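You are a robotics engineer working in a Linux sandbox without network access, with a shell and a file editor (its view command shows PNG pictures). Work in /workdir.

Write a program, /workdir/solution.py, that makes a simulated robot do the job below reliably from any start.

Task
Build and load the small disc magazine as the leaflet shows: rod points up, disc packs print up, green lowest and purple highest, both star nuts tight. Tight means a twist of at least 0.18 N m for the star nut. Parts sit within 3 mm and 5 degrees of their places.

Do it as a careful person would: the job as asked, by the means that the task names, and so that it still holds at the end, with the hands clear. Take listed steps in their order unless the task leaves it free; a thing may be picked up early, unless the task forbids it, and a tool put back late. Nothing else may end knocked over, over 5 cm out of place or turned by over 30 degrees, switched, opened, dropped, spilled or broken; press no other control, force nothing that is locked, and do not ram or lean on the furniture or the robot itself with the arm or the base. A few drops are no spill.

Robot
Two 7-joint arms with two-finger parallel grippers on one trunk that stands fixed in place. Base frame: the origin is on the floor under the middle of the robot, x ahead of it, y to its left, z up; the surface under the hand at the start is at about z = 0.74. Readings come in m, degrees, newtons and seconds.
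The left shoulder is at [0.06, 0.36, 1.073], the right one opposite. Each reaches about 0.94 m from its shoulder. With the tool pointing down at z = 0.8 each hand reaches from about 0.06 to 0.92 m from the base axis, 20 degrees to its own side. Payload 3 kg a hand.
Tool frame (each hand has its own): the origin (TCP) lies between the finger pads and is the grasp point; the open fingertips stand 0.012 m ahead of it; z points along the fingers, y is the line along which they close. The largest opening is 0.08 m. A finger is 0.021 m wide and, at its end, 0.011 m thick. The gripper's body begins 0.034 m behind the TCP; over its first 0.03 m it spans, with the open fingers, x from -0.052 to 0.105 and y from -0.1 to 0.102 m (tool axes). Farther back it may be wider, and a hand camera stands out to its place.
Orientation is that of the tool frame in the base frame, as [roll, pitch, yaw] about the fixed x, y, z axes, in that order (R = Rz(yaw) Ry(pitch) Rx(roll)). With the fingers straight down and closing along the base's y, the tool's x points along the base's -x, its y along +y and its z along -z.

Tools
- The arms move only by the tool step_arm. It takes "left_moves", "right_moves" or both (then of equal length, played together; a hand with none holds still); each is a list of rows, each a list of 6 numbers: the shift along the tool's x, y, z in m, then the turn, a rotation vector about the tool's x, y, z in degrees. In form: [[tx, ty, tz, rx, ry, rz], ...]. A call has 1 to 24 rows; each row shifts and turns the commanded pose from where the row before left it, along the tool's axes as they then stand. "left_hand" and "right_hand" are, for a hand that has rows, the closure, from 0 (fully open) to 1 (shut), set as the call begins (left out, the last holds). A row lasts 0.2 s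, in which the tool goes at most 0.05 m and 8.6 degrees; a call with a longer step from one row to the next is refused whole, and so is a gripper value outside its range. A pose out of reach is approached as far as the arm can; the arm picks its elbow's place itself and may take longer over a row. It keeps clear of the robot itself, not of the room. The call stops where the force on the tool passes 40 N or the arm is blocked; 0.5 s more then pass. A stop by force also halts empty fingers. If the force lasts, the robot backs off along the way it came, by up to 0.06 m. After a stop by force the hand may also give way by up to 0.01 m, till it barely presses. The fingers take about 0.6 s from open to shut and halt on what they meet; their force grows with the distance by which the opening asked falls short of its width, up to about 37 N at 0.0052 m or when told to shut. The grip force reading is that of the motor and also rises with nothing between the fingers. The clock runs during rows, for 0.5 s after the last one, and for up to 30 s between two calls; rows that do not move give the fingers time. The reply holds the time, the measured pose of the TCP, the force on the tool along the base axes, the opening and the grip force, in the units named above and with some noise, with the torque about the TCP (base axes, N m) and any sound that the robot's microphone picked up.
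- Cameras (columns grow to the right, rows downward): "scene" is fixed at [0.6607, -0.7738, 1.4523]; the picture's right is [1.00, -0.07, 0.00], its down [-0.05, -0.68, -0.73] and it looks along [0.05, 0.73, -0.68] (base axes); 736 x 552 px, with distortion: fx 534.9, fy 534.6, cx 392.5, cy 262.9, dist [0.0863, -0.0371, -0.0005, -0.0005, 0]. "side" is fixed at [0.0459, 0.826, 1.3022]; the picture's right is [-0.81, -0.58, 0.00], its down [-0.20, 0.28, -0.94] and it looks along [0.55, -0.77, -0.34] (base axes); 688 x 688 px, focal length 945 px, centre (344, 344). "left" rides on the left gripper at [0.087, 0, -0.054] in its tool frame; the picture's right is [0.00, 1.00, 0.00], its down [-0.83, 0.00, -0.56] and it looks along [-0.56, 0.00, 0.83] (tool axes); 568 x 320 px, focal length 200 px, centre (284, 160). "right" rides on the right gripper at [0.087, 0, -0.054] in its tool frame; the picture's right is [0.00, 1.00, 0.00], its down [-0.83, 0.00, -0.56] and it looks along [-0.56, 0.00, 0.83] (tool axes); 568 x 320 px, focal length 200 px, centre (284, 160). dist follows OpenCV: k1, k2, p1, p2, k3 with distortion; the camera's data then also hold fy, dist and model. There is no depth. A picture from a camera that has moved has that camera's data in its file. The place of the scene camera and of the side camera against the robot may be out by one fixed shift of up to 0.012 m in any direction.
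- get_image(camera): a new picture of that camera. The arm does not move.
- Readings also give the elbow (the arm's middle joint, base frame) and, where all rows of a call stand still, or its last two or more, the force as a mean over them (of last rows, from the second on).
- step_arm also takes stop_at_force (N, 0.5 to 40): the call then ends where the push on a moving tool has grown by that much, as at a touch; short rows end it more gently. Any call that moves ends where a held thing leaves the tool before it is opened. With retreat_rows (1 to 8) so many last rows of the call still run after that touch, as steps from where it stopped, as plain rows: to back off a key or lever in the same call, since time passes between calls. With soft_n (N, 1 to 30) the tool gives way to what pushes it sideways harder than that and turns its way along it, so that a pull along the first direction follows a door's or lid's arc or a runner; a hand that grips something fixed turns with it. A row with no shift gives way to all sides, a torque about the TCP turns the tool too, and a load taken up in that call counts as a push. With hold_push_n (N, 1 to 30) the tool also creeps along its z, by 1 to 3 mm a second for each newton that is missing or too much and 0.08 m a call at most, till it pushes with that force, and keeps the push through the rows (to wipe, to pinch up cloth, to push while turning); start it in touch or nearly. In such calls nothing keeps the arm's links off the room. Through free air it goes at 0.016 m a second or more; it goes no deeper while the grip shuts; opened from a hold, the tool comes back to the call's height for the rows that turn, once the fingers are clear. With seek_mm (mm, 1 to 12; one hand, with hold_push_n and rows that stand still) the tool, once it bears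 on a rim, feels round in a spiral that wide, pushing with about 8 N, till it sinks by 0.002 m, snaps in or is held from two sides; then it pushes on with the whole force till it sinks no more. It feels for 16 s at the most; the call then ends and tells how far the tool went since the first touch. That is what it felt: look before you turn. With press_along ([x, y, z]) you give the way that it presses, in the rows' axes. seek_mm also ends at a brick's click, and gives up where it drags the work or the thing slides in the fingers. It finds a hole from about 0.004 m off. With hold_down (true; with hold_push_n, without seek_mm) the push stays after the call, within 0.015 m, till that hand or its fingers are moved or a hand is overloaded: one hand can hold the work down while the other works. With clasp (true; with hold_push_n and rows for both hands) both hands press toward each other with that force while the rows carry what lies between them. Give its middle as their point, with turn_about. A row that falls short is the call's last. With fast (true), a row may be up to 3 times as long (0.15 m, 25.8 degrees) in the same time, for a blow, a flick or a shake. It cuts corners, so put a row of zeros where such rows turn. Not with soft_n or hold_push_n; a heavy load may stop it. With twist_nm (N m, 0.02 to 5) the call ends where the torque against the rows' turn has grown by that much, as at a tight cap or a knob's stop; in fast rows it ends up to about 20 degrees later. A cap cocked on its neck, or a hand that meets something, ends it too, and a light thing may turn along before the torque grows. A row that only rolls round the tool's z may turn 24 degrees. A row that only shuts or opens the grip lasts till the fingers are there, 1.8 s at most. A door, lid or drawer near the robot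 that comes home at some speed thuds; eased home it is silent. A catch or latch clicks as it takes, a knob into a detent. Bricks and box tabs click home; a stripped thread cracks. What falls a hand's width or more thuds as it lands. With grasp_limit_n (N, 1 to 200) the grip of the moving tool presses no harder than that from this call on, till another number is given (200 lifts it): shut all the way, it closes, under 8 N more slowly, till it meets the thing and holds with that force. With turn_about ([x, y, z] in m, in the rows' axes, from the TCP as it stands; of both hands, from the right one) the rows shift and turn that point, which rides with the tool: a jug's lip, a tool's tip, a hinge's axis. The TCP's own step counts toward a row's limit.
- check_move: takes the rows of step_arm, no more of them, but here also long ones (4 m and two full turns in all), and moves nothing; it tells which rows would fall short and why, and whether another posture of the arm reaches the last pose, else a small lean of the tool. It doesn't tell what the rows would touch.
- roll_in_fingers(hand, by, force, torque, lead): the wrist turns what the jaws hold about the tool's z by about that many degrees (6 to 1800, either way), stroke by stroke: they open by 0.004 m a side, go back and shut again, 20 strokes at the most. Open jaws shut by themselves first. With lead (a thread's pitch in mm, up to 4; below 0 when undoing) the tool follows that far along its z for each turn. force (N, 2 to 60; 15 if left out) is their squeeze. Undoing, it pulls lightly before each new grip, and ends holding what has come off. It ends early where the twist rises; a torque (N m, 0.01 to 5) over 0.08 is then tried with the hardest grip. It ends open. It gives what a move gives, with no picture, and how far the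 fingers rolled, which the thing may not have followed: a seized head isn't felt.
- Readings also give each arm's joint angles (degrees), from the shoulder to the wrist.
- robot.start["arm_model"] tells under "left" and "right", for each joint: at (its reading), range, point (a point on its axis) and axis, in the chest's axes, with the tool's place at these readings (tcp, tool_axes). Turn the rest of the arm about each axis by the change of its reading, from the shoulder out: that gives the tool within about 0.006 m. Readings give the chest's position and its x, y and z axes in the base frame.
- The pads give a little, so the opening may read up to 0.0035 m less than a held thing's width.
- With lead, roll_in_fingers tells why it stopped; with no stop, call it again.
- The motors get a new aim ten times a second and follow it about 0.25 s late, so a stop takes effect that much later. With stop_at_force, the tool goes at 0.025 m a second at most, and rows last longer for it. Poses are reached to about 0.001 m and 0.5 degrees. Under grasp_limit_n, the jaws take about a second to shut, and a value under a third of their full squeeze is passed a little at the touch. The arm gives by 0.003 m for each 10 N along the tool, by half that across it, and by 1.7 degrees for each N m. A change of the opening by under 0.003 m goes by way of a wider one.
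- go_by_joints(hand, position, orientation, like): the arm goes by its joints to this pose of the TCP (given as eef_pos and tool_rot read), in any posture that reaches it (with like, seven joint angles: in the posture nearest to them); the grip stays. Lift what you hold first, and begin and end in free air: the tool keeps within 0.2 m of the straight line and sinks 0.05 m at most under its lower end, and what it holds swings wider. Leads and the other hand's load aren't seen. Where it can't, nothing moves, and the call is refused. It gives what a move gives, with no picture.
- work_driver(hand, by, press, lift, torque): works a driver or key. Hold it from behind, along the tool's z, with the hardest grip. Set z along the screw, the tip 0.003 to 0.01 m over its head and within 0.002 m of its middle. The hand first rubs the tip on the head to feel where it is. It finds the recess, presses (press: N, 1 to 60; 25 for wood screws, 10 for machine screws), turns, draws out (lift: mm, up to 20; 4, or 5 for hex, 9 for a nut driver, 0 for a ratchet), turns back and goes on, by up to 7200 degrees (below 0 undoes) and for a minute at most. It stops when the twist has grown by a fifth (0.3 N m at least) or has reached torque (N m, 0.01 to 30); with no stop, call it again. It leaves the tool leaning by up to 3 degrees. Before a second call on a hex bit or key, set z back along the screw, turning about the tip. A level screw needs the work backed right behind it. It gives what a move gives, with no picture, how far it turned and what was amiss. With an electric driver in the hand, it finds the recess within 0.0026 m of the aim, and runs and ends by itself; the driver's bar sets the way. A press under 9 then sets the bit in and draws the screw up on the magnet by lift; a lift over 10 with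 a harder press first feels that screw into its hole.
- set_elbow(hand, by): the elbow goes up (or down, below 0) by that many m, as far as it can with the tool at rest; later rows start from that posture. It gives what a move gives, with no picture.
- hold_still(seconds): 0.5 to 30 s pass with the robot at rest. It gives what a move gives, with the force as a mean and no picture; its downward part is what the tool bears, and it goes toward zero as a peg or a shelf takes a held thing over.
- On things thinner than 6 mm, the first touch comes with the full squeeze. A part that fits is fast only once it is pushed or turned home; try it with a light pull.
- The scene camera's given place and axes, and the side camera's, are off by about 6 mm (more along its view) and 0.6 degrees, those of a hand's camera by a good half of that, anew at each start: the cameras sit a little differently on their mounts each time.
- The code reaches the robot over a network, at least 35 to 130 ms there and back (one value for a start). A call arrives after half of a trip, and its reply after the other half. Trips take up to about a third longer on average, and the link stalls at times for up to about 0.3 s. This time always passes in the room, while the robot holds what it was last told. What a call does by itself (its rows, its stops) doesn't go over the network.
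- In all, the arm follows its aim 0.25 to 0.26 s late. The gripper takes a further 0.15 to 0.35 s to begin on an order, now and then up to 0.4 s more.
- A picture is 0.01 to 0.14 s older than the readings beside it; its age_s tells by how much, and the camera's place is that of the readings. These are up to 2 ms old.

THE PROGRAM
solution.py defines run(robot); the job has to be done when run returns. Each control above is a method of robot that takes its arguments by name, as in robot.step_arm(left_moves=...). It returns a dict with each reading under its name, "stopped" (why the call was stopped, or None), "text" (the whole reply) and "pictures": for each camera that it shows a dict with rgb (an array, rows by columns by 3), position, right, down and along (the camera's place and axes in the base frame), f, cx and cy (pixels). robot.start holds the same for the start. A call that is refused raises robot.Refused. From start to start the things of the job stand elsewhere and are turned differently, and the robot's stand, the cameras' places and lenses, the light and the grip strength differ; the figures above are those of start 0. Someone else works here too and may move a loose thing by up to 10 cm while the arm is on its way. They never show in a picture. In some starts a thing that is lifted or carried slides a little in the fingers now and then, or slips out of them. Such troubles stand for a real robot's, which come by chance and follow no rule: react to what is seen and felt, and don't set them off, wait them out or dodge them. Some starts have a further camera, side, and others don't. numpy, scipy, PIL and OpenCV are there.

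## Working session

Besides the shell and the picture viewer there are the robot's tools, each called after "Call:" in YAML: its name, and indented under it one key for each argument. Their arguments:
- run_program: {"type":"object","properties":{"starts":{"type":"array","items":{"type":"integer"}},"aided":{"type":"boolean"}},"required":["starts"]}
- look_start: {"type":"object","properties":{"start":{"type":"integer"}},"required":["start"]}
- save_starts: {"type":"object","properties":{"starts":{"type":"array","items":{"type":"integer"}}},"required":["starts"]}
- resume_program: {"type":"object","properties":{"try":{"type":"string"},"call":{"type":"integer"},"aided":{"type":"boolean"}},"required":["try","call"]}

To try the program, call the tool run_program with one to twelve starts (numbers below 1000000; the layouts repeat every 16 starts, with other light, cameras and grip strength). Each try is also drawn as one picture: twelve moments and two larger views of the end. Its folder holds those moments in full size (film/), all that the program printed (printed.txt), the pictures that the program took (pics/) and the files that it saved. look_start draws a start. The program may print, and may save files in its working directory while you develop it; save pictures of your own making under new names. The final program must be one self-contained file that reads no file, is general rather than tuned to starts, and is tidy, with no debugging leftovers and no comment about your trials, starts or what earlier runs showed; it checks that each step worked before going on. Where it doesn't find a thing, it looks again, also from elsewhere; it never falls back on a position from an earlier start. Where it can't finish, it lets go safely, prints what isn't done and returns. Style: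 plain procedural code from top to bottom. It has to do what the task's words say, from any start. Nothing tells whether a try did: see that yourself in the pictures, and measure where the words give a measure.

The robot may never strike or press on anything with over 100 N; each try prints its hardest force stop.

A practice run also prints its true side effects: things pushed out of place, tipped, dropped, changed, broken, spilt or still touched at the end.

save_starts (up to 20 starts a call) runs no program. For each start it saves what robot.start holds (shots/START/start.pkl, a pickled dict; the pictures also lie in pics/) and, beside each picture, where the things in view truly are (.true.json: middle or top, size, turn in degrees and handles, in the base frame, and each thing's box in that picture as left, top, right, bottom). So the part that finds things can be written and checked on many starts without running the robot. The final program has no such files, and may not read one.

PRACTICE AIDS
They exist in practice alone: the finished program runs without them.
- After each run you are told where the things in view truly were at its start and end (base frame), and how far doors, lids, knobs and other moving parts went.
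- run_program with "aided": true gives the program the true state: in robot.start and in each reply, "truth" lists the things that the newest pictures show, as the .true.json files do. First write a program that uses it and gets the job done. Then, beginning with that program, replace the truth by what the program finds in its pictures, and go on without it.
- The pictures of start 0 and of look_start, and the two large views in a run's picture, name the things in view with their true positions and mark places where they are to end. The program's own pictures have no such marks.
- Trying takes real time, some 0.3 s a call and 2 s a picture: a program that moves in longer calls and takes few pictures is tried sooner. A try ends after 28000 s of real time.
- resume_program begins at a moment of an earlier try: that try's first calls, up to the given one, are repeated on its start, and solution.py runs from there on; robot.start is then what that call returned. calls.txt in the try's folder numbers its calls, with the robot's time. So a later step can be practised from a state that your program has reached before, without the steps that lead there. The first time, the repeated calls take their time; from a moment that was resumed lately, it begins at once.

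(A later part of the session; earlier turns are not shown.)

```bash
cd /workdir; cat p6.py
```

```text
# ---------------------------------------------------------------- taking a part and putting it down

def grasp(hand, name, frame, width):
    """Shuts the fingers on a part that is at that frame, and checks by their opening that they hold it."""
    held = squared(inv(tool_of(hand)) @ frame)
    set_jaws(hand, 0)
    print("DBG grip", name, hand, reading(hand, "width"), (held[:3, 3] * 1000).round(1), reading(hand, "contact_force"))
    if abs(reading(hand, "width") - width + 0.0012) > 0.0035:
        set_jaws(hand, width + 2 * GAP)
        raise Mishap("The fingers did not get hold of the %s." % name)
    state["things"].pop(name, None)
    state["in block"].discard(name)
    state["held"] = {"hand": hand, "name": name, "frame": held, "width": reading(hand, "width"), "opening": width + 2 * GAP}


def take(plan):
    """Measures the part from above and again from close by, and grips it as planned."""
    name, hand, opening = plan["name"], plan["hand"], plan["opening"]
    print("DBG plan", name, hand, round(plan["ease"], 2), as_poses(hand, plan["take"]).round(3), as_poses(hand, plan["put"]).round(3), "handover" in plan, "t", state["reading"]["time"])
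    planned = state["things"][name]
    grip = inv(planned) @ plan["take"]
    over = 0.035 * unit(UP - plan["take"][:3, 1] * plan["take"][2, 1])
    measure(name, look_from(hand, at_height(plan["take"], max(TRAVEL_HEIGHT, plan["take"][2, 3] + 0.05))))
    if norm((state["things"][name] - planned)[:2, 3]) > 0.004:
        raise Mishap("The %s lies a little off." % name)
    set_jaws(hand, opening)
    state["failed"].append(plan["take"])
    approach(hand, shifted(state["things"][name] @ grip, over), opening, obstacles([name]), 0)
    measure(name, look(hand))
    tool = state["things"][name] @ grip
    settle(hand, shifted(tool, over), tolerance=0.0008)
    if feel_to(hand, tool, 5) and norm((tool - tool_of(hand))[:3, 3]) > 0.003:
        raise Mishap("The fingers met something on their way to the %s." % name)
    settle(hand, tool, tolerance=0.0005)
    grasp(hand, name, state["things"][name], opening - 2 * GAP)
    state["failed"].pop()


def hand_over(giver, taker, grip, width):
    """Passes the held part to the other hand."""
    held = state["held"]
    hand, other = held["hand"], OTHER[held["hand"]]
    tools = meeting_place({hand: giver, other: taker}, {hand: held["opening"], other: width + 2 * GAP})
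    print("DBG meet", tools[hand][:3, 3].round(2))
    park(other)
    carry(tools[hand])
    settle(hand, at_height(tools[hand], tool_of(hand)[2, 3]), tolerance=0.001)
    part = tool_of(hand) @ held["frame"]
    tool = min(part @ turn("z", np.array([-90, 90])) @ grip, key=lambda tool: norm(tool - tools[other]))
    move(other, at_height(tool @ upright(0, 0, -0.12), 1.02), rest=0, **{other + "_hand": 1 - (width + 2 * GAP) / OPEN})
    move(other, tool @ upright(0, 0, -0.12), 0.025)
    try:
        move(other, tool @ upright(0, 0, -0.04), 0.015)
        settle(other, tool @ upright(0, 0, -0.04), tolerance=0.0008)
        if feel_to(other, tool, 5):
            raise Mishap("The hands did not meet as planned.")
        settle(other, tool, tolerance=0.0005)
        grasp(other, held["name"], part, width)
        set_jaws(hand, held["opening"])
        other = hand
    finally:
        move(other, tool_of(other) @ upright(0, 0, -0.12), 0.01)
    park(hand)


def fetch(plan):
    take(plan)
    if "handover" in plan:
        hand_over(*plan["handover"])
    carry(plan["put"])


def let_go(frame):
    held, state["held"] = state["held"], None
    note(held["name"], frame)
    set_jaws(held["hand"], held["opening"])
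    rise(held["hand"])


def put_down():
    """Lowers the held part till the table bears it, and lets go."""
    held = state["held"]
    hand, kind = held["hand"], kind_of(held["name"])
    drop = carried(tool_of(hand) @ held["frame"], skin(kind))[:, 2].min() - TABLE
    feel_to(hand, shifted(tool_of(hand), -(drop + 0.025) * UP), 3, 0.003)
    let_go(at_rest(kind, tool_of(hand) @ held["frame"]))
    if not is_upright(state["things"][held["name"]]):
        state["missing"][held["name"]] = state["things"].pop(held["name"])


def put_aside():
    """Sets the held part down on a free place of the table, upright if the grip allows."""
    held = state["held"]
    for pitch in (0, 90, -90, 180):
        goals = lying_goals(held["name"], turn("x", pitch))
        put = len(goals) and easiest(held["hand"], goals @ inv(held["frame"]), held["opening"], obstacles(), 0.001)
        if put:
            carry(put[1])
            return put_down()
    raise Stuck("There is no place to put the %s down." % held["name"])


def drag(plan):
    """Sets a fingertip on a part, or behind it, and moves it over the table."""
    name, hand, tool = plan["name"], plan["hand"], plan["take"]
    print("DBG drag", name, hand, as_poses(hand, tool).round(3), plan["pull"].round(3), plan["opening"], plan["on top"])
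    measure(name, look_from(hand, at_height(tool, TRAVEL_HEIGHT)))
    set_jaws(hand, plan["opening"])
    state["failed"].append(tool)
    approach(hand, tool, plan["opening"], obstacles([name]), 0.03)
    settle(hand, shifted(tool, 0.03 * UP), tolerance=0.001)
    if feel_to(hand, shifted(tool, -0.005 * plan["on top"] * UP), 2.5, 0.003) != plan["on top"]:
        give_up_place(name)
    state["missing"][name] = shifted(state["things"].pop(name), plan["pull"])
    if plan["on top"]:
        feel_to(hand, shifted(tool_of(hand), -0.0015 * UP), 8)
    print("DBG pressing", reading(hand, "contact_force"), (tool_of(hand) - tool)[:3, 3].round(4))
    follow(hand, line(hand, shifted(tool_of(hand), plan["pull"])), 0.003, stop_at_force=8)
    print("DBG dragged", reading(hand, "contact_force"), (tool_of(hand) - tool)[:3, 3].round(4), state["reading"]["stopped"])


def shift(plan):
    if "pull" in plan:
        return drag(plan)
    fetch(plan)
    put_down()
    state["shifted"].add(plan["name"])


# ---------------------------------------------------------------- fitting the parts

def insert(put, place):
    """Lowers the held part into its seat, feeling round for the way where it bears on a rim.
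    A pack has play between the rods, so it is centred just over its seat and not pressed down."""
    held = state["held"]
    hand, kind, frame = held["hand"], kind_of(held["name"]), held["frame"]
    seated, loose, guided, entry = SEATING[kind]
    seat = seats(kind, hand)[place]
    yaw = heading(put @ frame) - heading(seat)
    tool = seat @ turn("z", yaw if is_round(kind) else 180 * round(yaw / 180)) @ inv(frame)
    prisms, lowest = obstacles(), 0.002 if kind in PACKS else -0.02
    while room(hand, shifted(tool, lowest * UP), held["opening"], prisms) < 0.0005 and lowest < loose - seated + 0.001:
        lowest += 0.001
    move(hand, at_height(tool, tool_of(hand)[2, 3]), 0.02)
    across = tool[:3, 1]
    for count in range(16):
        aside = np.sqrt(count) * (np.cross(across, UP) * np.cos(2.4 * count) * (0.0005 + 0.00003 * count) + across * np.sin(2.4 * count) * 0.0004)
        for level in tool[2, 3] + np.array([entry - seated + 0.003, lowest]):
            settle(hand, at_height(shifted(tool, aside), tool_of(hand)[2, 3]), frame[:3, 3])
            if tool_of(hand)[2, 3] > level and feel_to(hand, at_height(tool_of(hand), level), 5, 0.003):
                break
        print("DBG lower", held["name"], count, (((tool_of(hand) @ frame) - seat)[:3, 3] * 1000).round(1), "lowest", round(lowest * 1000, 1), reading(hand, "contact_force"))
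        if (tool_of(hand) @ frame)[2, 3] < TABLE + guided:
            if kind in PACKS:
                settle(hand, at_height(tool, tool_of(hand)[2, 3]), frame[:3, 3])
            return
        move(hand, shifted(tool_of(hand), 0.004 * UP), 0.01)
    state["failed"].append(put)
    raise Mishap("The %s does not go in." % held["name"])


def screw_down(seat):
    """Rolls the held nut down its post till it is tight."""
    held, state["held"] = state["held"], None
    state["missing"][held["name"]] = seat
    for _ in range(6):
        text = call("roll_in_fingers", hand=held["hand"], by=1800, force=15, torque=0.25, lead=1.0)["text"]
        print("DBG roll", [line for line in text.split("\n") if not line.startswith(("left", "right", "chest"))], round((tool_of(held["hand"]) @ held["frame"] - seat)[2, 3] * 1000, 1))
        if "rose to the torque" in text:
            note(held["name"], state["missing"].pop(held["name"]))
            return rise(held["hand"])
    raise Mishap("The %s does not get tight." % held["name"])


def install(plan):
    """Fits a part as planned, and checks in a picture that it sits in its place. A nut may be on its post already."""
    name, kind = plan["name"], kind_of(plan["name"])
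    posts = [place for place, seat in seats(kind).items() if kind == "nut" and norm((state["things"][name] - seat)[:3, 3] * (1, 1, 0.3)) < 0.003]
    place = (posts or list(seats(kind)))[0]
    if posts:
        take(plan)
    else:
        fetch(plan)
        insert(plan["put"], place)
    hand = state["held"]["hand"]
    seat = seats(kind, hand)[place]
    if kind == "nut":
        screw_down(seat)
    else:
        let_go(seat)
    support = matches(name, seat, look(hand), 2)[-1]
    print("DBG seated", name, round(support, 2))
    if support < 0.33:
        give_up_place(name)
    state["fitted"][name] = kind, place


def recover():
    """After a mishap: puts down what is held, lifts the hands and finds the parts that have gone astray."""
    if state["held"]:
        park(OTHER[state["held"]["hand"]])
        put_aside()
    for hand in HANDS:
        rise(hand)
    for name in list(state["missing"]):
        kind, frame = kind_of(name), search(name)
        del state["missing"][name]
        note(name, frame)
        if kind == "rod" and norm(frame - block_hole(name)) < 0.003:
            state["in block"].add(name)
        for place, seat in seats(kind).items() if kind not in ("block", "nut") else ():
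            if is_upright(frame) and norm((frame - seat)[:3, 3]) < 0.003:
                state["fitted"][name] = kind, place


def plan_ahead(last_chance):
    """A plan that shifts a part that the growing magazine would put out of reach, or None."""
    base = state["things"]["base"]
    built = {rod: base @ upright(*hole, SEATING["rod"][0]) for rod, hole in zip(BLOCK_HOLES, ROD_HOLES)}
    for name in (*PACKS, "ring", "nut 1", "nut 2"):
        if name not in state["fitted"] and name not in state["shifted"]:
            later = dict(built, ring=base @ upright(0, 0, SEATING["ring"][0])) if kind_of(name) == "nut" else built
            fitting = plan_with(later, plan_fit, name)
            if fitting is None or fitting["ease"] < 1.2:
                plan = plan_shift(name) or (fitting is None and (last_chance or kind_of(name) != "nut") and plan_drag(name))
                if plan:
                    return plan
    return None


def do_step(step):
    """Does the next thing that a step of the leaflet needs. True once the step is done."""
    recover()
    if len(state["fitted"]) > step:
        return True
    plan = step in (STEPS.index("rod"), STEPS.index("ring")) and plan_ahead(STEPS[step] == "ring")
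    if plan:
        shift(plan)
        return False
    names = [name for name in state["things"] if kind_of(name) == STEPS[step] and name not in state["fitted"]]
    names = [name for name in names if name not in state["in block"] and not stands_on_table(state["things"][name])] or names
    plans = list(filter(None, map(plan_fit, names)))
    if plans:
        install(max(plans, key=lambda plan: plan["ease"]))
        return True
    plan = plan_remedy(names)
    if plan is None:
        raise Stuck("There is no way to take the %s." % STEPS[step])
    shift(plan)
    return False


def persist(action, *arguments):
    """Repeats an action till it is done, beginning again after each mishap."""
    for _ in range(20):
        try:
            if action(*arguments):
                return
        except Mishap as mishap:
            print(mishap)
    raise Stuck("Too many tries went wrong.")


def clear_hands():
    if state["held"]:
        park(OTHER[state["held"]["hand"]])
        put_aside()
    for hand in HANDS:
        park(hand)
    return True


def run(robot):
    state.clear()
    state.update({"robot": robot, "reading": robot.start, "bases": {}, "fitted": {}, "missing": {}, "held": None,
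                  "in block": set(BLOCK_HOLES), "shifted": set(), "failed": []})
    try:
        persist(find_everything)
        for step in range(len(STEPS)):
            persist(do_step, step)
        print("The magazine is built and loaded.")
    except (Stuck, robot.Refused) as problem:
        print(problem, "Not fitted: %s." % ", ".join(STEPS[len(state["fitted"]):]))
    try:
        persist(clear_hands)
    except (Stuck, robot.Refused) as problem:
        print(problem, "The hands could not be cleared.")
```

```bash
cd /workdir; cat p3.py
```

```text
# ---------------------------------------------------------------- the room that a hand takes up

GAP = 0.004


def ball_box(low, high, radius):
    """Balls (x, y, z, radius) that line the inside of a box."""
    ranges = [np.linspace(a + radius, b - radius, int((b - a - 2 * radius) / (1.4 * radius)) + 2) for a, b in zip(low, high)]
    grid = np.stack(np.meshgrid(*ranges), -1).reshape(-1, 3)
    grid = grid[((grid == grid.min(0)) | (grid == grid.max(0))).any(1)]
    return np.c_[grid, np.full(len(grid), radius)]


BODY = np.vstack([ball_box((-0.031, -0.1, -0.075), (0.031, 0.102, -0.034), 0.007),
                  ball_box((-0.052, -0.016, -0.09), (-0.03, 0.016, -0.045), 0.006),
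                  ball_box((0.075, -0.0135, -0.085), (0.11, 0.0135, -0.048), 0.006),
                  np.linspace((0.03, 0, -0.095, 0.007), (0.085, 0, -0.064, 0.007), 8),
                  [(0, side * 0.054, -0.08, 0.0555) for side in (-1, 1)], [(0, side * 0.04, -0.148, 0.04) for side in (-1, 1)],
                  [(0, 0, -0.078, 0.042), (0, 0, -0.112, 0.061)], np.linspace((0, 0, -0.15, 0.048), (0, 0, -0.24, 0.055), 4)])
FINGER = np.array([(x, out, z, 0.003) for x in np.linspace(-0.0075, 0.0075, 4) for z in np.linspace(0.009, -0.034, 9)
                   for out in (0.003, 0.009 + 0.33 * (0.009 - z))])

# Balls of wrist and forearm: how far inward along the sixth joint's axis, how far back along the forearm, and radius.
FOREARM = np.array([(-0.005, 0, 0.058), (0.04, 0, 0.058), (0.08, 0, 0.058),
                    (0.075, 0.06, 0.04), (0.075, 0.12, 0.04), (0.06, 0.18, 0.04), (0.01, 0.24, 0.06)])


def arm_balls(hand, tools, width, chosen=slice(None)):
    """Balls that fill the fingers and the hand (or the chosen ones of them), then the wrist and the forearm."""
    finger = FINGER + (0, width / 2, 0, 0)
    balls = np.vstack([finger, finger * (1, -1, 1, 1), BODY])[chosen]
    joint, axis = wrist(hand, tools), tools[..., :3, 2]
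    forearm = unit(unit(joint - shoulder(hand)) - 0.27 * UP)
    inward = HANDS[hand] * unit(np.cross(axis, forearm))
    link = (joint + tools[..., :3, 3] - HAND_LENGTH * axis) / 2
    arm = np.stack([link] + [joint + out * inward - back * forearm for out, back, _ in FOREARM], -2)
    centres = np.concatenate([carried(tools, balls[:, :3]), arm], -2)
    radii = np.r_[balls[:, 3], 0.055, FOREARM[:, 2]]
    return np.concatenate([centres, np.broadcast_to(radii[:, None], centres.shape[:-1] + (1,))], -1)


def as_balls(points, radius):
    return np.concatenate([points, np.full_like(points[..., :1], radius)], -1)


def leaflet_gap(balls):
    x, y, z, radius = balls.T
    return 0.85 * (np.interp(y, MAP_Y[0], state["far edge"]) - x) + 0.5 * (z - TABLE) - radius - 0.005


def gaps_of(balls, prisms):
    """The distance of each ball from the things on the table and from the leaflet, up to 2 cm."""
    gaps = np.minimum(leaflet_gap(balls), 0.02)
    low = balls[:, 2] - balls[:, 3] < prisms[:, -1].max() + 0.02
    gaps[low] = np.minimum(gaps[low], distances(balls[low], prisms).min(0) - balls[low, 3])
    return gaps


def room(hand, tool, width, prisms):
    """The least distance of the arm from the things on the table and from the leaflet, and of the hand's body from the table."""
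    balls = arm_balls(hand, tool, width)
    return min(gaps_of(balls, prisms).min(), (balls[:, 2] - balls[:, 3])[2 * len(FINGER):].min() - TABLE - 0.004)


def lifts_needed(balls, prisms, margin=0.012):
    """How far each ball has to rise to pass over the things, the leaflet and the table."""
    lifts = np.maximum(2 * (margin - leaflet_gap(balls)), TABLE + 0.03 - balls[:, 2] + balls[:, 3]).clip(0)
    low = balls[:, 2] - balls[:, 3] < prisms[:, -1].max() + margin
    side, above = offsets(balls[low], prisms)
    over = np.maximum((balls[low, 3] + margin) ** 2 - np.maximum(side, 0) ** 2, 0)
    lifts[low] = np.maximum(lifts[low], ((np.sqrt(over) - above) * (over > 0)).max(0))
    return lifts


def handiness(spots, prisms):
    """How good places on the table are to take a part from: roomy, within reach, off the edge and not behind tall things."""
    spots = spots * (1, 1, 0) + TABLE * UP
    scores = []
    for hand in HANDS:
        inward = (shoulder(hand) - spots) * (1, 1, 0)
        too_far = np.maximum(norm(inward, axis=1, keepdims=True) - 0.74, 0)
        headroom = distances(spots + 0.6 * too_far * unit(inward), prisms[prisms[:, -1] > 0.8]).min(0)
        scores.append(np.minimum(headroom, 0.15) / 2 - too_far[:, 0])
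    return (np.max(scores, axis=0) + np.minimum(distances(spots, prisms).min(0), 0.08)
            - np.abs(spots[:, 1]) / 10 - 2 * np.maximum(0.61 - spots[:, 0], 0))


# ---------------------------------------------------------------- moving

TRAVEL_HEIGHT = 0.93
SLIDE = 0.009


def pose_of(hand):
    return as_poses(hand, tool_of(hand), reading(hand, "joint angles")[6])


def check_hold():
    held = state["held"]
    if held and reading(held["hand"], "width") < held["width"] - 0.003:
        state["missing"][held["name"]] = tool_of(held["hand"]) @ held["frame"]
        state["held"] = None
        raise Mishap("The %s slipped out of the fingers." % held["name"])


def spaced(way, step, angle):
    """The way of poses in even steps of at most that length and angle."""
    change = np.diff(way, axis=0)
    effort = np.maximum(norm(change[:, :3], axis=1) / step, (norm(change[:, 3:5], axis=1) + np.abs(change[:, 5])) / angle)
    effort = np.r_[0, np.cumsum(effort + 1e-9)]
    marks = np.linspace(0, effort[-1], int(effort[-1]) + 2)
    return np.column_stack([np.interp(marks, effort, column) for column in way.T])


def line(hand, goal, bends=(None, None)):
    """Poses along a line from the tool to the goal, bent inward where that would be out of reach.
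    The bends are level vectors that draw it aside from its two ends, as in a Bezier curve."""
    way, along = np.linspace(pose_of(hand), as_poses(hand, goal), 60), np.linspace(0, 1, 60)
    for bend, near, chord in zip(bends, (1 - along, along), way[[-1, 0], :2] - way[[0, -1], :2]):
        if bend:
            way[:, :2] += np.outer(near ** 2 * (1 - near), 3 * np.array(bend) - chord)
    spare = min(0.02, *spare_reach(hand, as_tools(way[[0, -1]]))) - 0.002
    way[1:-1, :3] = within_reach(hand, as_tools(way[1:-1]), spare)[:, :3, 3]
    return way


def follow(hand, way, step, rest=2, **options):
    """Moves the tool along a way of poses. True if it touched something while feeling for it."""
    tools = as_tools(spaced(way, step, min(8, 300 * step)))
    steps = inv(tools[:-1]) @ tools[1:]
    rows = np.c_[steps[:, :3, 3], Rotation.from_matrix(steps[:, :3, :3]).as_rotvec(degrees=True)].tolist() + [STILL] * rest
    for first in range(0, len(rows), 24):
        stopped = call("step_arm", **{hand + "_moves": rows[first:first + 24]}, **options)["stopped"]
        check_hold()
        if stopped and "stop_at_force" not in options:
            raise Mishap("The %s arm was stopped: %s" % (hand, stopped))
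        if stopped:
            return True
    return False


def move(hand, goal, step=0.04, rest=2, **options):
    return follow(hand, line(hand, goal), step, rest, **options)


def feel_to(hand, goal, force, step=0.005):
    """Moves the tool gently to the goal, or till it touches something. True if it touched."""
    return move(hand, goal, step, 0, stop_at_force=force)


def settle(hand, tool, point=(0, 0, 0), tolerance=0.0003):
    """Works off the error that a move leaves, so that a point riding with the tool is where that frame would put it."""
    for gain in (1, 0.7, 0.7, 0.7, 0.7):
        now = pose_of(hand)
        error = as_poses(hand, tool) - now
        if np.abs(error[3:]).max() < 0.45:
            error = np.r_[(carried(tool, [point]) - carried(tool_of(hand), [point]))[0], 0, 0, 0]
            if np.hypot(*error[:2]) < tolerance and abs(error[2]) < 0.0008:
                return
        if norm(error[:3]) > 0.015:
            raise Mishap("The %s arm fell short of its aim." % hand)
        if follow(hand, np.array([now, now + gain * error]), 0.04, stop_at_force=8):
            return


def set_jaws(hand, width):
    call("step_arm", **{hand + "_moves": [STILL], hand + "_hand": float(np.clip(1 - width / OPEN, 0, 1))})


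def rise(hand, z=TRAVEL_HEIGHT):
    """Lifts the tool straight up, slowly at first."""
    if tool_of(hand)[2, 3] < z - 0.02:
        move(hand, shifted(tool_of(hand), 0.02 * UP), 0.007, 0)
        move(hand, within_reach(hand, at_height(tool_of(hand), z), 0), 0.025, 1)


def park(hand):
    goal = upright(0.5, 0.42 * HANDS[hand], 1.05) @ DOWN
    if norm((tool_of(hand) - goal)[:3, 3]) > 0.03:
        rise(hand)
        move(hand, goal, rest=0)


def make_way(hand, goal):
    """Parks the other hand if it is near the goal of this one, or near the middle."""
    other = OTHER[hand]
    if HANDS[other] * (tool_of(other) - goal)[1, 3] < 0.45 or HANDS[other] * tool_of(other)[1, 3] < 0.25:
        park(other)


def look_from(hand, goal):
    """Goes over everything on the table to a pose high above it, opens the fingers and takes a picture."""
    rise(hand, min(goal[2, 3], TRAVEL_HEIGHT))
    make_way(hand, goal)
    move(hand, within_reach(hand, goal, 0.005), **{hand + "_hand": 0.0})
    return look(hand)


def check_slide():
    """Looks whether the held part has slid down in the fingers, and notes how it is held now."""
    held = state["held"]
    tool, view = tool_of(held["hand"]), look(held["hand"])
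    frames = shifted(tool @ held["frame"], np.outer(np.arange(0.001, -0.022, -0.001), UP))
    evidence = np.array([level_evidence(held["name"], frame, view) for frame in frames])
    print("DBG slide", held["name"], evidence.argmax() - 1, evidence.max().round(2), evidence[:3].max().round(2))
    if evidence.max() > max(1.8, 1.4 * evidence[:3].max()):
        held["frame"] = squared(inv(tool) @ frames[evidence.argmax()])


def low_way(way, prisms):
    """A way for the held part, raised no higher than it takes to clear everything, and the harm of a fall along it."""
    held, way = state["held"], spaced(way, 0.008, 3)
    points = carried(as_tools(way) @ held["frame"], skin(kind_of(held["name"]))) - SLIDE * UP
    balls = np.concatenate([arm_balls(held["hand"], as_tools(way), held["width"]), as_balls(points, 0)], 1)
    heights = way[:, 2] + lifts_needed(np.vstack(balls), prisms).reshape(len(way), -1).max(1)
    heights = cv2.dilate(heights[None], np.ones((1, 5), np.uint8))[0]
    heights = np.minimum(np.maximum.accumulate(heights), np.maximum.accumulate(heights[::-1])[::-1])
    falls = points[..., 2].min(1) + heights - way[:, 2] - TABLE
    way[:, 2] = heights
    return way, falls.mean() + 0.5 * falls.max() - 0.6 * handiness(points.mean(1), prisms).mean() + 0.0008 * len(way)


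def clear_way(goal):
    """Poses that take the held part to the goal of the tool or over it: low, and over ground where it could be picked up again."""
    hand, prisms = state["held"]["hand"], obstacles()
    bends = itertools.product((None, (-0.1, 0)), (None, (-0.08, 0), (-0.14, 0), (-0.14, 0.06), (-0.14, -0.06)))
    return min((low_way(line(hand, goal, pair), prisms) for pair in bends), key=lambda found: found[1])[0]


def carry(goal):
    """Lifts the held part and carries it over the goal of the tool, watching how it lies in the fingers."""
    hand = state["held"]["hand"]
    rise(hand, clear_way(goal)[0, 2])
    make_way(hand, goal)
    check_slide()
    follow(hand, np.vstack([pose_of(hand), clear_way(goal)]), 0.02)
    check_slide()


def approach(hand, tool, width, prisms, height):
    """Comes down from above to that height over a tool frame, feeling its way where the hand has little room."""
    lift = height
    while tool[2, 3] + lift < tool_of(hand)[2, 3] - 0.01 and room(hand, shifted(tool, lift * UP), width, prisms) < 0.012:
        lift += 0.01
    move(hand, shifted(tool, lift * UP), 0.02)
    if lift > height:
        settle(hand, shifted(tool, lift * UP), tolerance=0.0008)
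        if feel_to(hand, at_height(tool_of(hand), tool[2, 3] + height), 4):
            raise Mishap("The %s hand met something on its way down." % hand)
```

```bash
cd /workdir; for s in 140 145 143 150; do echo == $s; grep -n -E "meet|fell short|Mishap|no place|hold of|DROP|stop|INJECT" runs/027_start$s/dbg.txt | cut -c1-220 | tail -14; done
```

```text
== 140
26:[129] DBG DROP at [0.72  0.229 0.789] [ 0.   -0.01] 4
27:[132] DBG INJECT rod 4  [0.7454, -0.0035, 0.9124] 0.0
44:[174] DBG meet [0.62 0.24 0.83]
58:[240] DBG DROP at [0.715 0.093 0.79 ] [ 0. -0.] 3
59:[243] DBG INJECT rod 1  [0.7498, -0.0563, 0.9101] 0.0003
128:[413] DBG meet [ 0.62 -0.12  0.83]
130:[416] The right arm was stopped: stopped in row 2 (right hand): the held thing left the tool; the commanded pose is now the measured one
140:[440] DBG meet [ 0.62 -0.12  0.83]
153:[492] DBG DROP at [0.718 0.183 0.789] [0. 0.] 2
154:[495] DBG INJECT rod 3  [0.7119, -0.0035, 0.9077] 0.0001
171:[535] DBG meet [0.62 0.24 0.83]
174:[547] The right arm fell short of its aim.
175:[548] LOST There is no place to put the rod 3 down.
== 145
29:[131] DBG DROP at [0.787 0.392 0.767] [0. 0.] 1
30:[134] DBG INJECT rod 2  [0.789, 0.3929, 0.8781] 0.0002
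48:[189] DBG DROP at [0.787 0.438 0.79 ] [-0. -0.] 4
49:[192] DBG INJECT rod 3  [0.6773, 0.3114, 0.8809] 0.0
60:[217] DBG meet [ 0.66 -0.24  0.83]
72:[272] DBG DROP at [0.791 0.348 0.767] [-0. -0.] 0
73:[275] DBG INJECT rod 1  [0.7915, 0.3472, 0.8786] 0.0
101:[346] DBG meet [ 0.66 -0.24  0.83]
104:[356] The left arm fell short of its aim.
105:[356] LOST There is no place to put the rod 1 down.
== 143
30:[126] DBG DROP at [0.803 0.33  0.789] [-0. -0.] 4
31:[129] DBG INJECT rod 3  [0.7488, 0.0959, 0.9107] 0.0001
48:[164] DBG meet [ 0.66 -0.18  0.83]
52:[179] The fingers did not get hold of the rod 3.
53:[182] LOST There is no place to put the rod 3 down.
== 150
64:[171] The right arm fell short of its aim.
68:[176] The right arm fell short of its aim.
72:[181] The right arm fell short of its aim.
76:[186] The right arm fell short of its aim.
80:[191] The right arm fell short of its aim.
84:[199] The right arm fell short of its aim.
88:[215] The right arm fell short of its aim.
92:[224] The right arm fell short of its aim.
96:[233] The right arm fell short of its aim.
100:[242] The right arm fell short of its aim.
104:[251] The right arm fell short of its aim.
108:[260] The right arm fell short of its aim.
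112:[267] The right arm fell short of its aim.
116:[272] The right arm fell short of its aim.
```

```bash
cd /workdir; sed -n 52,75p runs/027_start150/dbg.txt | cut -c1-330; echo; sed -n 166,176p runs/027_start140/dbg.txt | cut -c1-300; echo; sed -n 97,106p runs/027_start145/dbg.txt | cut -c1-300; echo; sed -n 44,54p runs/027_start143/dbg.txt | cut -c1-300; cat rp.py | head -70
```

```text
[155] DBG FOUND cylinder [0.6518 0.2189 0.7525] tilt 90.0 truth [{'centre': [0.644, 0.221, 0.753], 'yaw': -108.0, 'tilt': 90, 'foot_top_z': [0.735, 0.771]}]
[155] DBG plan cylinder right 0.26 [  0.633   0.224   0.761 -11.906 -48.75  159.76 ] [ 0.66   0.217  0.777 40.    -0.    90.   ] False t 354.6
[158] DBG measure cylinder [0.  0.3] 0.92
[161] DBG measure cylinder [-0.1  1.1] 0.94
[161] The right arm fell short of its aim.
[161] DBG plan cylinder right -0.74 [  0.633   0.224   0.761 -11.906 -48.75  159.76 ] [ 0.66   0.217  0.777 40.    -0.    90.   ] False t 392.6
[163] DBG measure cylinder [-0.3  0.8] 0.89
[166] DBG measure cylinder [-0.6  0.3] 0.96
[166] The right arm fell short of its aim.
[166] DBG plan cylinder right -1.74 [  0.633   0.224   0.761 -11.906 -48.75  159.76 ] [ 0.66   0.217  0.777 40.    -0.    90.   ] False t 426.8
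[168] DBG measure cylinder [-0.4  1.2] 0.92
[171] DBG measure cylinder [-0.5  0.4] 0.92
[171] The right arm fell short of its aim.
[171] DBG plan cylinder right -2.74 [  0.633   0.224   0.761 -11.906 -48.75  159.76 ] [ 0.66   0.217  0.777 40.    -0.    90.   ] False t 461.0
[173] DBG measure cylinder [-0.7  0.4] 0.94
[176] DBG measure cylinder [-0.4  0.6] 0.9
[176] The right arm fell short of its aim.
[176] DBG plan cylinder right -3.74 [  0.633   0.224   0.761 -11.906 -48.75  159.76 ] [ 0.66   0.217  0.777 40.    -0.    90.   ] False t 495.1
[178] DBG measure cylinder [0.1 1.2] 0.91
[181] DBG measure cylinder [-0.   1.1] 0.92
[181] The right arm fell short of its aim.
[181] DBG plan cylinder right -4.74 [  0.633   0.224   0.761 -11.906 -48.75  159.76 ] [ 0.66   0.217  0.777 40.    -0.    90.   ] False t 529.1
[183] DBG measure cylinder [-0.3  0.4] 0.91
[186] DBG measure cylinder [-0.5  0.9] 0.94

[523] DBG FOUND rod 3 [0.656  0.0097 0.7602] tilt 72.0 truth [{'centre': [0.656, 0.01, 0.76], 'yaw': -58.0, 'tilt': 73, 'foot_top_z': [0.738, 0.783]}]
[523] DBG plan rod 3 left 1.44 [ 0.639  0.007  0.756  1.328 -7.864  9.587] [ 0.712 -0.005  0.841  0.    -0.    50.043] True t 1174.1
[525] DBG measure rod 3 [-0.5  0.2] 0.82
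[528] DBG measure rod 3 [2.4 0.3] 0.65
[535] DBG grip rod 3 left 0.009 [34.3  0.   7.4] [0.0, 0.2, -0.2]
[535] DBG meet [0.62 0.24 0.83]
[538] DBG slide rod 3 -1 2.47 2.47
[541] DBG slide rod 3 0 2.93 2.93
[547] The right arm fell short of its aim.
[548] LOST There is no place to put the rod 3 down.
[548] DBG real time 2375 cwd /workdir/runs/027_start140

[333] DBG plan rod 1 left 1.5 [  0.643   0.306   0.755   7.029   7.113 -44.662] [  0.712   0.195   0.844  16.373 -11.486  54.949] True t 664.1
[335] DBG measure rod 1 [-0.1  0.4] 0.96
[338] DBG measure rod 1 [-0.3  0.2] 0.9
[346] DBG grip rod 1 left 0.009 [-17.5  -0.    5.7] [-0.5, 1.0, -0.4]
[346] DBG meet [ 0.66 -0.24  0.83]
[349] DBG slide rod 1 -1 2.7 2.7
[353] DBG slide rod 1 7 2.39 2.22
[356] The left arm fell short of its aim.
[356] LOST There is no place to put the rod 1 down.
[356] DBG real time 1425 cwd /workdir/runs/027_start145

[153] DBG plan rod 3 left 1.25 [   0.658    0.104    0.761    4.604   -1.269 -183.339] [ 0.748  0.095  0.843 14.943  1.311 95.015] True t 305.6
[155] DBG measure rod 3 [-1.6  0.2] 0.89
[160] DBG measure rod 3 [-1.9  0.2] 0.82
[164] DBG grip rod 3 left 0.0094 [ 65.9  -0.  -20.6] [0.3, -0.3, 0.5]
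[164] DBG meet [ 0.66 -0.18  0.83]
[167] DBG slide rod 3 -1 2.07 2.07
[170] DBG slide rod 3 0 2.15 2.15
[177] DBG grip rod 3 right 0.0141 [23.7 -0.  89. ] [0.6, -0.7, -0.1]
[179] The fingers did not get hold of the rod 3.
[182] LOST There is no place to put the rod 3 down.
[182] DBG real time 819 cwd /workdir/runs/027_start143
"""replay helpers: rebuild views and state from a run folder"""
import prog, pickle, types, glob, numpy as np, cv2, harness
from prog import *
np.set_printoptions(suppress=True,linewidth=200,precision=4)
_L={}
def log(run):
    if run not in _L:
        _L.clear(); _L[run]=harness.load('runs/'+run)
    return _L[run]
def reading_at(run,n):
    L=log(run)
    while 'left_eef_pos' not in L[n][2]: n-=1
    return L[n][2]
def view_at(run,n):
    L=log(run); c=L[n][1]['camera']; state['reading']=reading_at(run,n)
    return as_view(c,L[n][2]['pictures'][c])
def restore(run,n,tag='views'):
    L=log(run); state.clear(); state.update(pickle.load(open('runs/%s/%s_%d.pkl'%(run,tag,n),'rb')))
    state.update(robot=types.SimpleNamespace(start=L[0][2]),reading=reading_at(run,n));patch()
def patch():
    if 'inside' not in state and 'far edge' in state: state['inside']=cv2.distanceTransform(np.uint8((MAP_X>.53)&(MAP_X<state['far edge'])),cv2.DIST_L2,5)*CELL
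def views_before(run,n,k=6):
    L=log(run); idx=[i for i in range(n+1) if L[i][0]=='get_image'][-k:]
    return [view_at(run,i) for i in idx],idx
def truth(run,n):
    return log(run)[n][2].get('truth')
def draw(name,frames,views,out='v/a.png',half=70,scale=3,cols=3,centre=None):
    from sheet import sheet
    ims=[]
    for v in views:
        c=project(v,(frames[0]@middle_of(kind_of(name)))[:3,3] if centre is None else np.array(centre)); x0=int(np.clip(c[0]-half*1.3,0,568-2.6*half-1));y0=int(np.clip(c[1]-half,0,320-2*half))
        im=np.uint8(np.clip(v['raw'] if 'raw' in v else v['rgb'],0,255))[y0:y0+2*half,x0:x0+int(2.6*half)]; im=cv2.resize(im,None,fx=scale,fy=scale,interpolation=cv2.INTER_CUBIC)
        for F,col in zip(frames,[(255,0,0),(0,255,0),(0,0,255),(255,255,0),(255,0,255),(0,255,255)]):
            rows=seen_outline(name,F,v)
            for p in project(v,carried(F,rows[:,:3])): cv2.circle(im,(int((p[0]-x0+.5)*scale),int((p[1]-y0+.5)*scale)),1,col,-1)
        ims.append(im)
    sheet(ims,out,cols,1)
def case(tag):
    c=pickle.load(open('cases/%s.pkl'%tag,'rb')); state.clear(); state.update(c['state']); state['robot']=types.SimpleNamespace(start=c['start'])
    V=[];patch()
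    for cam,rd,p in c['shots']:
        state['reading']=rd; v=as_view(cam,p); v['raw']=p['rgb']; V.append(v)
    return c['name'],c['truth'],V
def crops(views,centre,half=45,scale=3):
    ims=[]
    for v in views:
        c=project(v,np.array(centre)); im=cv2.getRectSubPix(np.uint8(v['raw']),(2*half,2*half),(float(round(c[0])),float(round(c[1]))))
        ims.append(cv2.resize(im,None,fx=scale,fy=scale,interpolation=cv2.INTER_CUBIC))
    return ims
def rod_frame(mid,axis):
    axis=unit(np.array(axis,float)); F=rotated(180*unit(axis+UP+1e-9)); return shifted(F,np.array(mid)-0.053*axis)
def after(run,n):
    """state after the FOUND line at call n (rods only)"""
    import os,re
    steps=sorted(int(re.findall(r'\d+',f)[0]) for f in os.listdir('runs/'+run) if f.startswith('step_'))
    restore(run,max(s for s in steps if s<n),'step'); SHAPES['junk']=SHAPES['rod']; state['reading']=reading_at(run,n)
    l=[l for l in open('runs/%s/dbg.txt'%run) if l.startswith('[%d] DBG search'%n)][-1]
    name=re.search(r'search (rod \d)',l).group(1); v=[np.array(x.split(),float) for x in re.findall(r'\[([^\]]*)\]',l)[2:]]
    state['missing'].pop(name,None); state['things'][name]=rod_frame(*v); return name
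def plot(title='',S=700,extra=()):
    im=np.full((int(.52*S),int(1.1*S),3),235,np.uint8); px=lambda p:(int((.55-p[1])*S),int((1.02-p[0])*S))
    for name,F in state['things'].items():
        if name=='base':
            for x,y,hx,hy,r,*_ in SHAPES['base']:
                cv2.polylines(im,[np.array([px(p) for p in carried(F,np.c_[rim(hx,hy,r)[0]+(x,y),np.zeros(len(rim(hx,hy,r)[0]))])][::1])],False,(0,0,0),1) if hx==r else cv2.polylines(im,[cv2.convexHull(np.array([px(p) for p in carried(F,np.c_[rim(hx,hy,r)[0]+(x,y),np.zeros(len(rim(hx,hy,r)[0]))])]))],True,(0,0,0),1)
        else:
            P=carried(F,skin(kind_of(name))); col=(0,0,220) if kind_of(name) in('rod','junk') else (120,120,120)
            cv2.polylines(im,[cv2.convexHull(np.array([px(p) for p in P]))],True,col,1); cv2.putText(im,name[:3]+name[-1],px(P.mean(0)),0,.35,col)
            if kind_of(name)=='rod': cv2.circle(im,px(carried(F,[(0,0,.106)])[0]),3,(0,160,0),-1)
    for p in extra: cv2.circle(im,px(p),1,(200,0,0),-1)
```

```bash
cd /workdir; cat p1.py
```

```text
"""Builds and loads the small disc magazine: lift cylinder, lift plate, four guide rods,
the green, red and purple disc packs, the ring plate and two star nuts."""
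import functools
import itertools

import cv2
import numpy as np
from numpy.linalg import inv, norm
from scipy.ndimage import map_coordinates
from scipy.spatial.transform import Rotation

# ---------------------------------------------------------------- the robot

HANDS = {"left": 1, "right": -1}
OTHER = {"left": "right", "right": "left"}
ARM, WRIST_OFFSET, HAND_LENGTH = 0.716, 0.088, 0.207
OPEN = 0.08
STILL = [0.0] * 6
UP = np.array([0, 0, 1.0])
DOWN = np.diag([-1.0, 1, -1, 1])

# ---------------------------------------------------------------- the parts

TABLE = 0.74
ROD_HOLES = [(x, y) for x in (0.018, -0.018) for y in (0.0255, -0.0255)]
POSTS = [(0, -0.052), (0, 0.052)]
ROD_TAPER = (0.096, 0.106), (1, 0.4)
BLOCK_HOLES = {"rod 1": -0.069, "rod 2": -0.023, "rod 3": 0.023, "rod 4": 0.069}
PACKS = ("green", "red", "purple")
LOOSE = ("block", "ring", *PACKS, "plate", "cylinder", "nut 1", "nut 2")
STEPS = ("cylinder", "plate", "rod", "rod", "rod", "rod", *PACKS, "ring", "nut", "nut")

# How the colour changes across an outline, from outside to inside; ANY takes every change.
LIGHT, DARK, ANY = (0.4, 0.4, 0.4), (-0.4, -0.4, -0.4), (0, 0, 0)
PALE, BLUE, YELLOW, GREEN, RED, PURPLE = (-0.3, 0, 1), (-1, 0, 1), (1, 0, -1), (-1, 1, 0), (1, -1, 0), (0, -1, 1)

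# Each part is a list of upright prisms: x, y, half length, half width, corner radius, foot, top, edge colour.
# A prism without height is an outline on a face that looks up; one without a colour is not looked for.
SHAPES = {
    "base": [(0, 0, 0.0497, 0.0897, 0.004, 0.0005, 0.007, DARK), (0, 0, 0.0341, 0.0662, 0.004, 0.0272, 0.0272, LIGHT),
             (0, 0, 0.0341, 0.0662, 0.004, 0.007, 0.0272, None), (0, 0, 0.0133, 0.0133, 0.0133, 0.0265, 0.0265, DARK)]
            + [(x, y, 0.0054, 0.0054, 0.0054, 0.0267, 0.0267, DARK) for x, y in ROD_HOLES]
            + [(x, y, 0.007, 0.007, 0.007, 0.07, 0.105, ANY) for x, y in POSTS]
            + [(x, y, 0.0027, 0.0027, 0.0027, 0.105, 0.1205, ANY) for x, y in POSTS],
    "block": [(0, 0, 0.095, 0.03, 0.004, 0.0274, 0.0274, PALE), (0, 0, 0.095, 0.03, 0.004, 0, 0.0274, None)],
    "rod": [(0, 0, 0.005, 0.005, 0.005, 0, 0.106, ANY)],
    "cylinder": [(0, 0, 0.0125, 0.0125, 0.0125, 0.001, 0.034, BLUE), (0, 0, 0.0089, 0.0089, 0.0089, 0.0355, 0.0355, YELLOW),
                 (0, 0, 0.004, 0.004, 0.004, 0.037, 0.049, None)],
    "plate": [(0, 0, 0.0245, 0.0245, 0.0245, 0.0128, 0.0128, PALE), (0, 0, 0.0048, 0.0048, 0.0048, 0.0134, 0.0134, DARK),
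              (0, 0, 0.0245, 0.0245, 0.0245, 0, 0.0134, None)],
    "green": [(0, 0, 0.0246, 0.0246, 0.0246, 0.0006, 0.0143, GREEN)],
    "red": [(0, 0, 0.0246, 0.0246, 0.0246, 0.0006, 0.0143, RED)],
    "purple": [(0, 0, 0.0246, 0.0246, 0.0246, 0.0006, 0.0143, PURPLE)],
    "ring": [(0, 0, 0.0286, 0.0656, 0.008, 0, 0.0091, DARK)],
    "nut": [(0, 0, 0.0135, 0.0135, 0.0135, 0.0065, 0.0172, RED), (0, 0, 0.0032, 0.0032, 0.0032, 0.0172, 0.0172, DARK),
            (0, 0, 0.0095, 0.0095, 0.0095, 0, 0.0065, None)],
}

# Colours as log(red / green) and log(blue / green), taken against the wood of the table.
HUES = {"wood": (0, 0), "grey": (-0.15, 0.29), "blue": (-0.32, 0.78), "green": (-0.68, -0.04),
        "red": (0.75, 0.24), "purple": (0.16, 0.83), "orange": (0.48, -0.34)}

state = {}


class Mishap(Exception):
    """A step went wrong and is to be begun again."""


class Stuck(Exception):
    """The job cannot be finished."""


def call(name, **arguments):
    reply = getattr(state["robot"], name)(**arguments)
    if "left_eef_pos" in reply:
        state["reading"] = reply
    return reply


def reading(hand, name):
    return state["reading"][hand + "_" + name]


def kind_of(name):
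    return name.split()[0]


# ---------------------------------------------------------------- geometry
# Frames are 4 x 4 matrices, or stacks of them. A part's origin is the middle of its underside.

def unit(vectors):
    return vectors / (norm(vectors, axis=-1, keepdims=True) + 1e-12)


def rotated(vectors):
    """Frames at the origin, turned by rotation vectors in degrees."""
    vectors = np.array(vectors, float)
    frames = np.tile(np.eye(4), vectors.shape[:-1] + (1, 1))
    frames[..., :3, :3] = Rotation.from_rotvec(vectors.reshape(-1, 3), degrees=True).as_matrix().reshape(vectors.shape + (3,))
    return frames


def turn(axis, degrees):
    return rotated(np.multiply.outer(degrees, np.eye(3)["xyz".index(axis)]))


def shifted(frames, by):
    offsets = np.zeros(np.shape(by)[:-1] + (4, 4))
    offsets[..., :3, 3] = by
    return frames + offsets


def upright(x, y, z=0.0, yaw=0.0):
    return shifted(turn("z", yaw), (x, y, z))


def at_height(frame, z):
    return shifted(frame, (z - frame[2, 3]) * UP)


def heading(frames):
    return np.degrees(np.arctan2(frames[..., 1, 0], frames[..., 0, 0]))


def is_upright(frame):
    return frame[2, 2] > 0.9999


def carried(frames, points):
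    return np.asarray(points) @ np.swapaxes(frames[..., :3, :3], -1, -2) + frames[..., None, :3, 3]


def outside(x, y, half_x, half_y, radius):
    """Signed distance from the outline of a rounded rectangle."""
    x, y = np.abs(x) - half_x + radius, np.abs(y) - half_y + radius
    return np.hypot(np.maximum(x, 0), np.maximum(y, 0)) + np.minimum(np.maximum(x, y), 0) - radius


@functools.cache
def rim(half_x, half_y, radius):
    """Points and outward normals along a rounded rectangle."""
    angles = np.linspace(0, 2 * np.pi, int(18 + 1000 * radius), endpoint=False)
    normals = np.c_[np.cos(angles), np.sin(angles)]
    if radius == half_x == half_y:
        return normals * radius, normals
    points, normals = [], []
    for side in (-1, 1):
        points += [(side * half_x, y) for y in np.linspace(-1, 1, int(600 * half_y)) * (half_y - radius)]
        normals += [(side, 0)] * (len(points) - len(normals))
        points += [(x, side * half_y) for x in np.linspace(-1, 1, int(600 * half_x)) * (half_x - radius)]
        normals += [(0, side)] * (len(points) - len(normals))
    return np.array(points), np.array(normals, float)


@functools.cache
def skin(kind):
    """Points on the sides of a loose part."""
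    points = []
    for _, _, half_x, half_y, radius, foot, top, _ in SHAPES[kind]:
        around = rim(half_x, half_y, radius)[0]
        if top > foot:
            points += [(*point, z) for index, z in enumerate(np.linspace(foot, top, int((top - foot) / 0.007) + 2))
                       for point in around[index % 4::4]]
    return np.array(points)


def tool_of(hand):
    angles = Rotation.from_euler("xyz", reading(hand, "tool_rot"), degrees=True)
    return shifted(rotated(angles.as_rotvec(degrees=True)), reading(hand, "eef_pos"))


def shoulder(hand):
    return np.add(state["robot"].start["chest position"], state["robot"].start["arm_model"][hand]["point"][0])


def bearing(hand, places):
    away = np.asarray(places)[..., :2] - shoulder(hand)[:2]
    return np.degrees(np.arctan2(away[..., 1], away[..., 0]))


def as_poses(hand, tools, last_joint=-45):
    """Tool frames as x, y, z, lean about x and y, and yaw on the turn that puts the last joint nearest to that angle."""
    axis = tools[..., :3, 2]
    lean = unit(np.cross(axis, UP)) * np.degrees(np.arccos(np.clip(-axis[..., 2:], -1, 1)))
    middle = bearing(hand, tools[..., :3, 3]) + HANDS[hand] * last_joint
    yaw = middle + (heading(rotated(-lean) @ tools @ DOWN) - middle + 180) % 360 - 180
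    return np.concatenate([tools[..., :3, 3], lean[..., :2], yaw[..., None]], -1)


def as_tools(poses):
    poses = np.asarray(poses, float)
    return shifted(rotated(poses[..., 3:] * (1, 1, 0)) @ turn("z", poses[..., 5]) @ DOWN, poses[..., :3])


def wrist(hand, tools):
    axis = tools[..., :3, 2]
    flange = tools[..., :3, 3] - HAND_LENGTH * axis
    return flange - WRIST_OFFSET * unit(np.cross(axis, np.cross(flange - shoulder(hand), axis)))


def spare_reach(hand, tools):
    return ARM - norm(wrist(hand, tools) - shoulder(hand), axis=-1)


def within_reach(hand, tools, spare):
    """The tool frames, drawn in toward the shoulder where the arm is too short for them."""
    inward = unit((shoulder(hand) - tools[..., :3, 3]) * (1, 1, 0))
    for _ in range(3):
        tools = shifted(tools, inward * np.maximum(spare - spare_reach(hand, tools), 0)[..., None])
    return tools


# ---------------------------------------------------------------- pictures

def finger_corners(width):
    return [np.array([(x, side * (width / 2 + out), z) for x in (-0.0105, 0.0105)
                      for out, z in ((0, 0.012), (0.011, 0.012), (0, -0.034), (0.026, -0.034))]) for side in (-1, 1)]


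def lens(view):
    """Place, axes and zoom of a view's camera, corrected by what is known of its mount."""
    mount = state["mounts"].get(view["hand"], np.zeros(7))
    return (view["position"] + view["axes"] @ mount[:3],
            view["axes"] @ Rotation.from_rotvec(mount[3:6]).as_matrix(), 1 + mount[6])


def project(view, points):
    eye, axes, zoom = lens(view)
    local = (points - eye) @ axes
    flat = local[..., :2] / np.maximum(local[..., 2:], 1e-3)
    square = np.minimum(np.sum(flat ** 2, -1, keepdims=True), 1)
    return view["centre"] + zoom * view["focal"] * flat * (1 + view["dist"][0] * square + view["dist"][1] * square ** 2)


def sample(image, pixels, method=cv2.INTER_LINEAR):
    return cv2.remap(image, np.float32(np.clip(pixels, -9, 9999)), None, method)


def paint(mask, view, points, margin):
    """Clears the part of a picture's mask that the hull of the points covers, with a margin in pixels."""
    hull = cv2.convexHull(np.int32(np.clip(project(view, points), -9999, 9999) + 0.5))
    cv2.fillPoly(mask, [hull], 0)
    cv2.polylines(mask, [hull], True, 0, 2 * margin)


def as_view(hand, picture):
    rgb = np.float32(picture["rgb"])
    logs = np.log(rgb + 8)
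    hue = (logs[..., [0, 2]] - logs[..., 1:2]).reshape(-1, 2)
    warm = (np.abs(hue[:, 0] - 0.18) < 0.17) & (np.abs(hue[:, 1] + 0.36) < 0.2)
    view = {"hand": hand, "maps": {}, "rgb": cv2.GaussianBlur(rgb, (0, 0), 0.7), "position": np.array(picture["position"]),
            "axes": Rotation.from_matrix(np.c_[picture["right"], picture["down"], picture["along"]]).as_matrix(),
            "focal": np.array([picture["f"], picture.get("fy", picture["f"])]), "dist": picture.get("dist", (0, 0)),
            "centre": np.array([picture["cx"], picture["cy"]]) - 0.5, "clear": np.zeros(rgb.shape[:2], np.float32),
            "wood": np.median(logs.reshape(-1, 3)[warm] if warm.any() else logs.reshape(-1, 3), axis=0)}
    view["clear"][2:-20, 2:-2] = 1
    for corners in finger_corners(reading(hand, "width")):
        paint(view["clear"], view, carried(tool_of(hand), corners), 3 if hand in state["mounts"] else 15)
    return view


def look(hand):
    return as_view(hand, call("get_image", camera=hand)["pictures"][hand])


def colour_masks(view, rgb):
    """One mask for each colour, from pixels of that view."""
    logs = np.log(rgb + 8) - view["wood"]
    hue = logs[..., [0, 2]] - logs[..., 1:2]
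    nearest = np.argmin([np.sum((hue - colour) ** 2, -1) for colour in HUES.values()], axis=0)
    black = (logs.mean(-1) < -0.75) & (nearest < 2)
    return dict({name: ~black & (nearest == index) for index, name in enumerate(HUES)}, black=black)


# ---------------------------------------------------------------- finding upright parts roughly, by colour and size

CELL = 0.003
MAP_X, MAP_Y = np.meshgrid(np.arange(0.42, 1.12, CELL), np.arange(-0.78, 0.78, CELL), indexing="ij")

# For each part: its colour, the height at which that is mapped, the turns to try and the least score.
SEARCH = {"base": ("black", 0.007, range(-90, 90, 6), 0.45), "block": ("grey", 0.02, range(0, 180, 6), 0.5),
          "ring": ("black", 0.007, range(0, 180, 6), 0.5), "plate": ("grey", 0.011, [0], 0.55),
          "cylinder": ("blue", 0.02, [0], 0.2), "nut": ("orange", 0.013, [0], 0.35),
          **{colour: (colour, 0.011, [0], 0.35) for colour in PACKS}}


def colour_maps(view, height):
    """The view as seen from straight above at that height over the table, as one mask for each colour."""
    pixels = project(view, np.dstack([MAP_X, MAP_Y, np.full_like(MAP_X, TABLE + height)]))
    clear = sample(view["clear"], pixels) > 0.5
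    return {name: np.float32(clear & mask) for name, mask in colour_masks(view, sample(view["rgb"], pixels)).items()}


def stencils(kind, yaw):
    """Weights that score a part's colour against its surroundings, and the band around the part."""
    size = SHAPES[kind][0][2:5]
    cells = int((np.hypot(*size[:2]) + 0.016) / CELL)
    across, along = np.mgrid[-cells:cells + 1, -cells:cells + 1] * CELL
    x, y = np.moveaxis(np.dstack([across, along]) @ turn("z", yaw)[:2, :2], -1, 0)
    edge = outside(x, y, *size)
    body, band = edge < -0.001, (edge > 0.004) & (edge < 0.016)
    core = {"base": outside(x, y, 0.0343, 0.0663, 0), "ring": np.hypot(x, y) - 0.021}.get(kind)
    if core is None:
        weights = body / body.sum() - band / band.sum()
    else:
        body, hole = body & (core > 0.002), core < -0.005
        weights = body / body.sum() - 0.6 * band / band.sum() - 0.6 * hole / hole.sum()
    return np.float32(weights), np.float32(band / band.sum())


def candidates(kind, view):
    """The likeliest places of a part on the table in one view, as (score, frame)."""
    colour, height, yaws, least = SEARCH[kind]
    if height not in view["maps"]:
        view["maps"][height] = colour_maps(view, height)
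    maps = view["maps"][height]
    scores = np.array([cv2.filter2D(maps[colour], -1, stencils(kind, yaw)[0], borderType=cv2.BORDER_CONSTANT) for yaw in yaws])
    best, found = scores.max(0), []
    for _ in range(8):
        cell = np.unravel_index(best.argmax(), best.shape)
        if best[cell] < least:
            break
        yaw = yaws[scores[:, cell[0], cell[1]].argmax()]
        band = stencils(kind, yaw)[1]
        wood = np.sum(band * cv2.getRectSubPix(maps["wood"], band.shape, (float(cell[1]), float(cell[0]))))
        if wood > 0.2:
            found.append((best[cell] + 0.2 * wood, upright(MAP_X[cell], MAP_Y[cell], TABLE, yaw)))
        best[np.hypot(MAP_X - MAP_X[cell], MAP_Y - MAP_Y[cell]) < 1.7 * max(SHAPES[kind][0][2:4])] = 0
    return found
```

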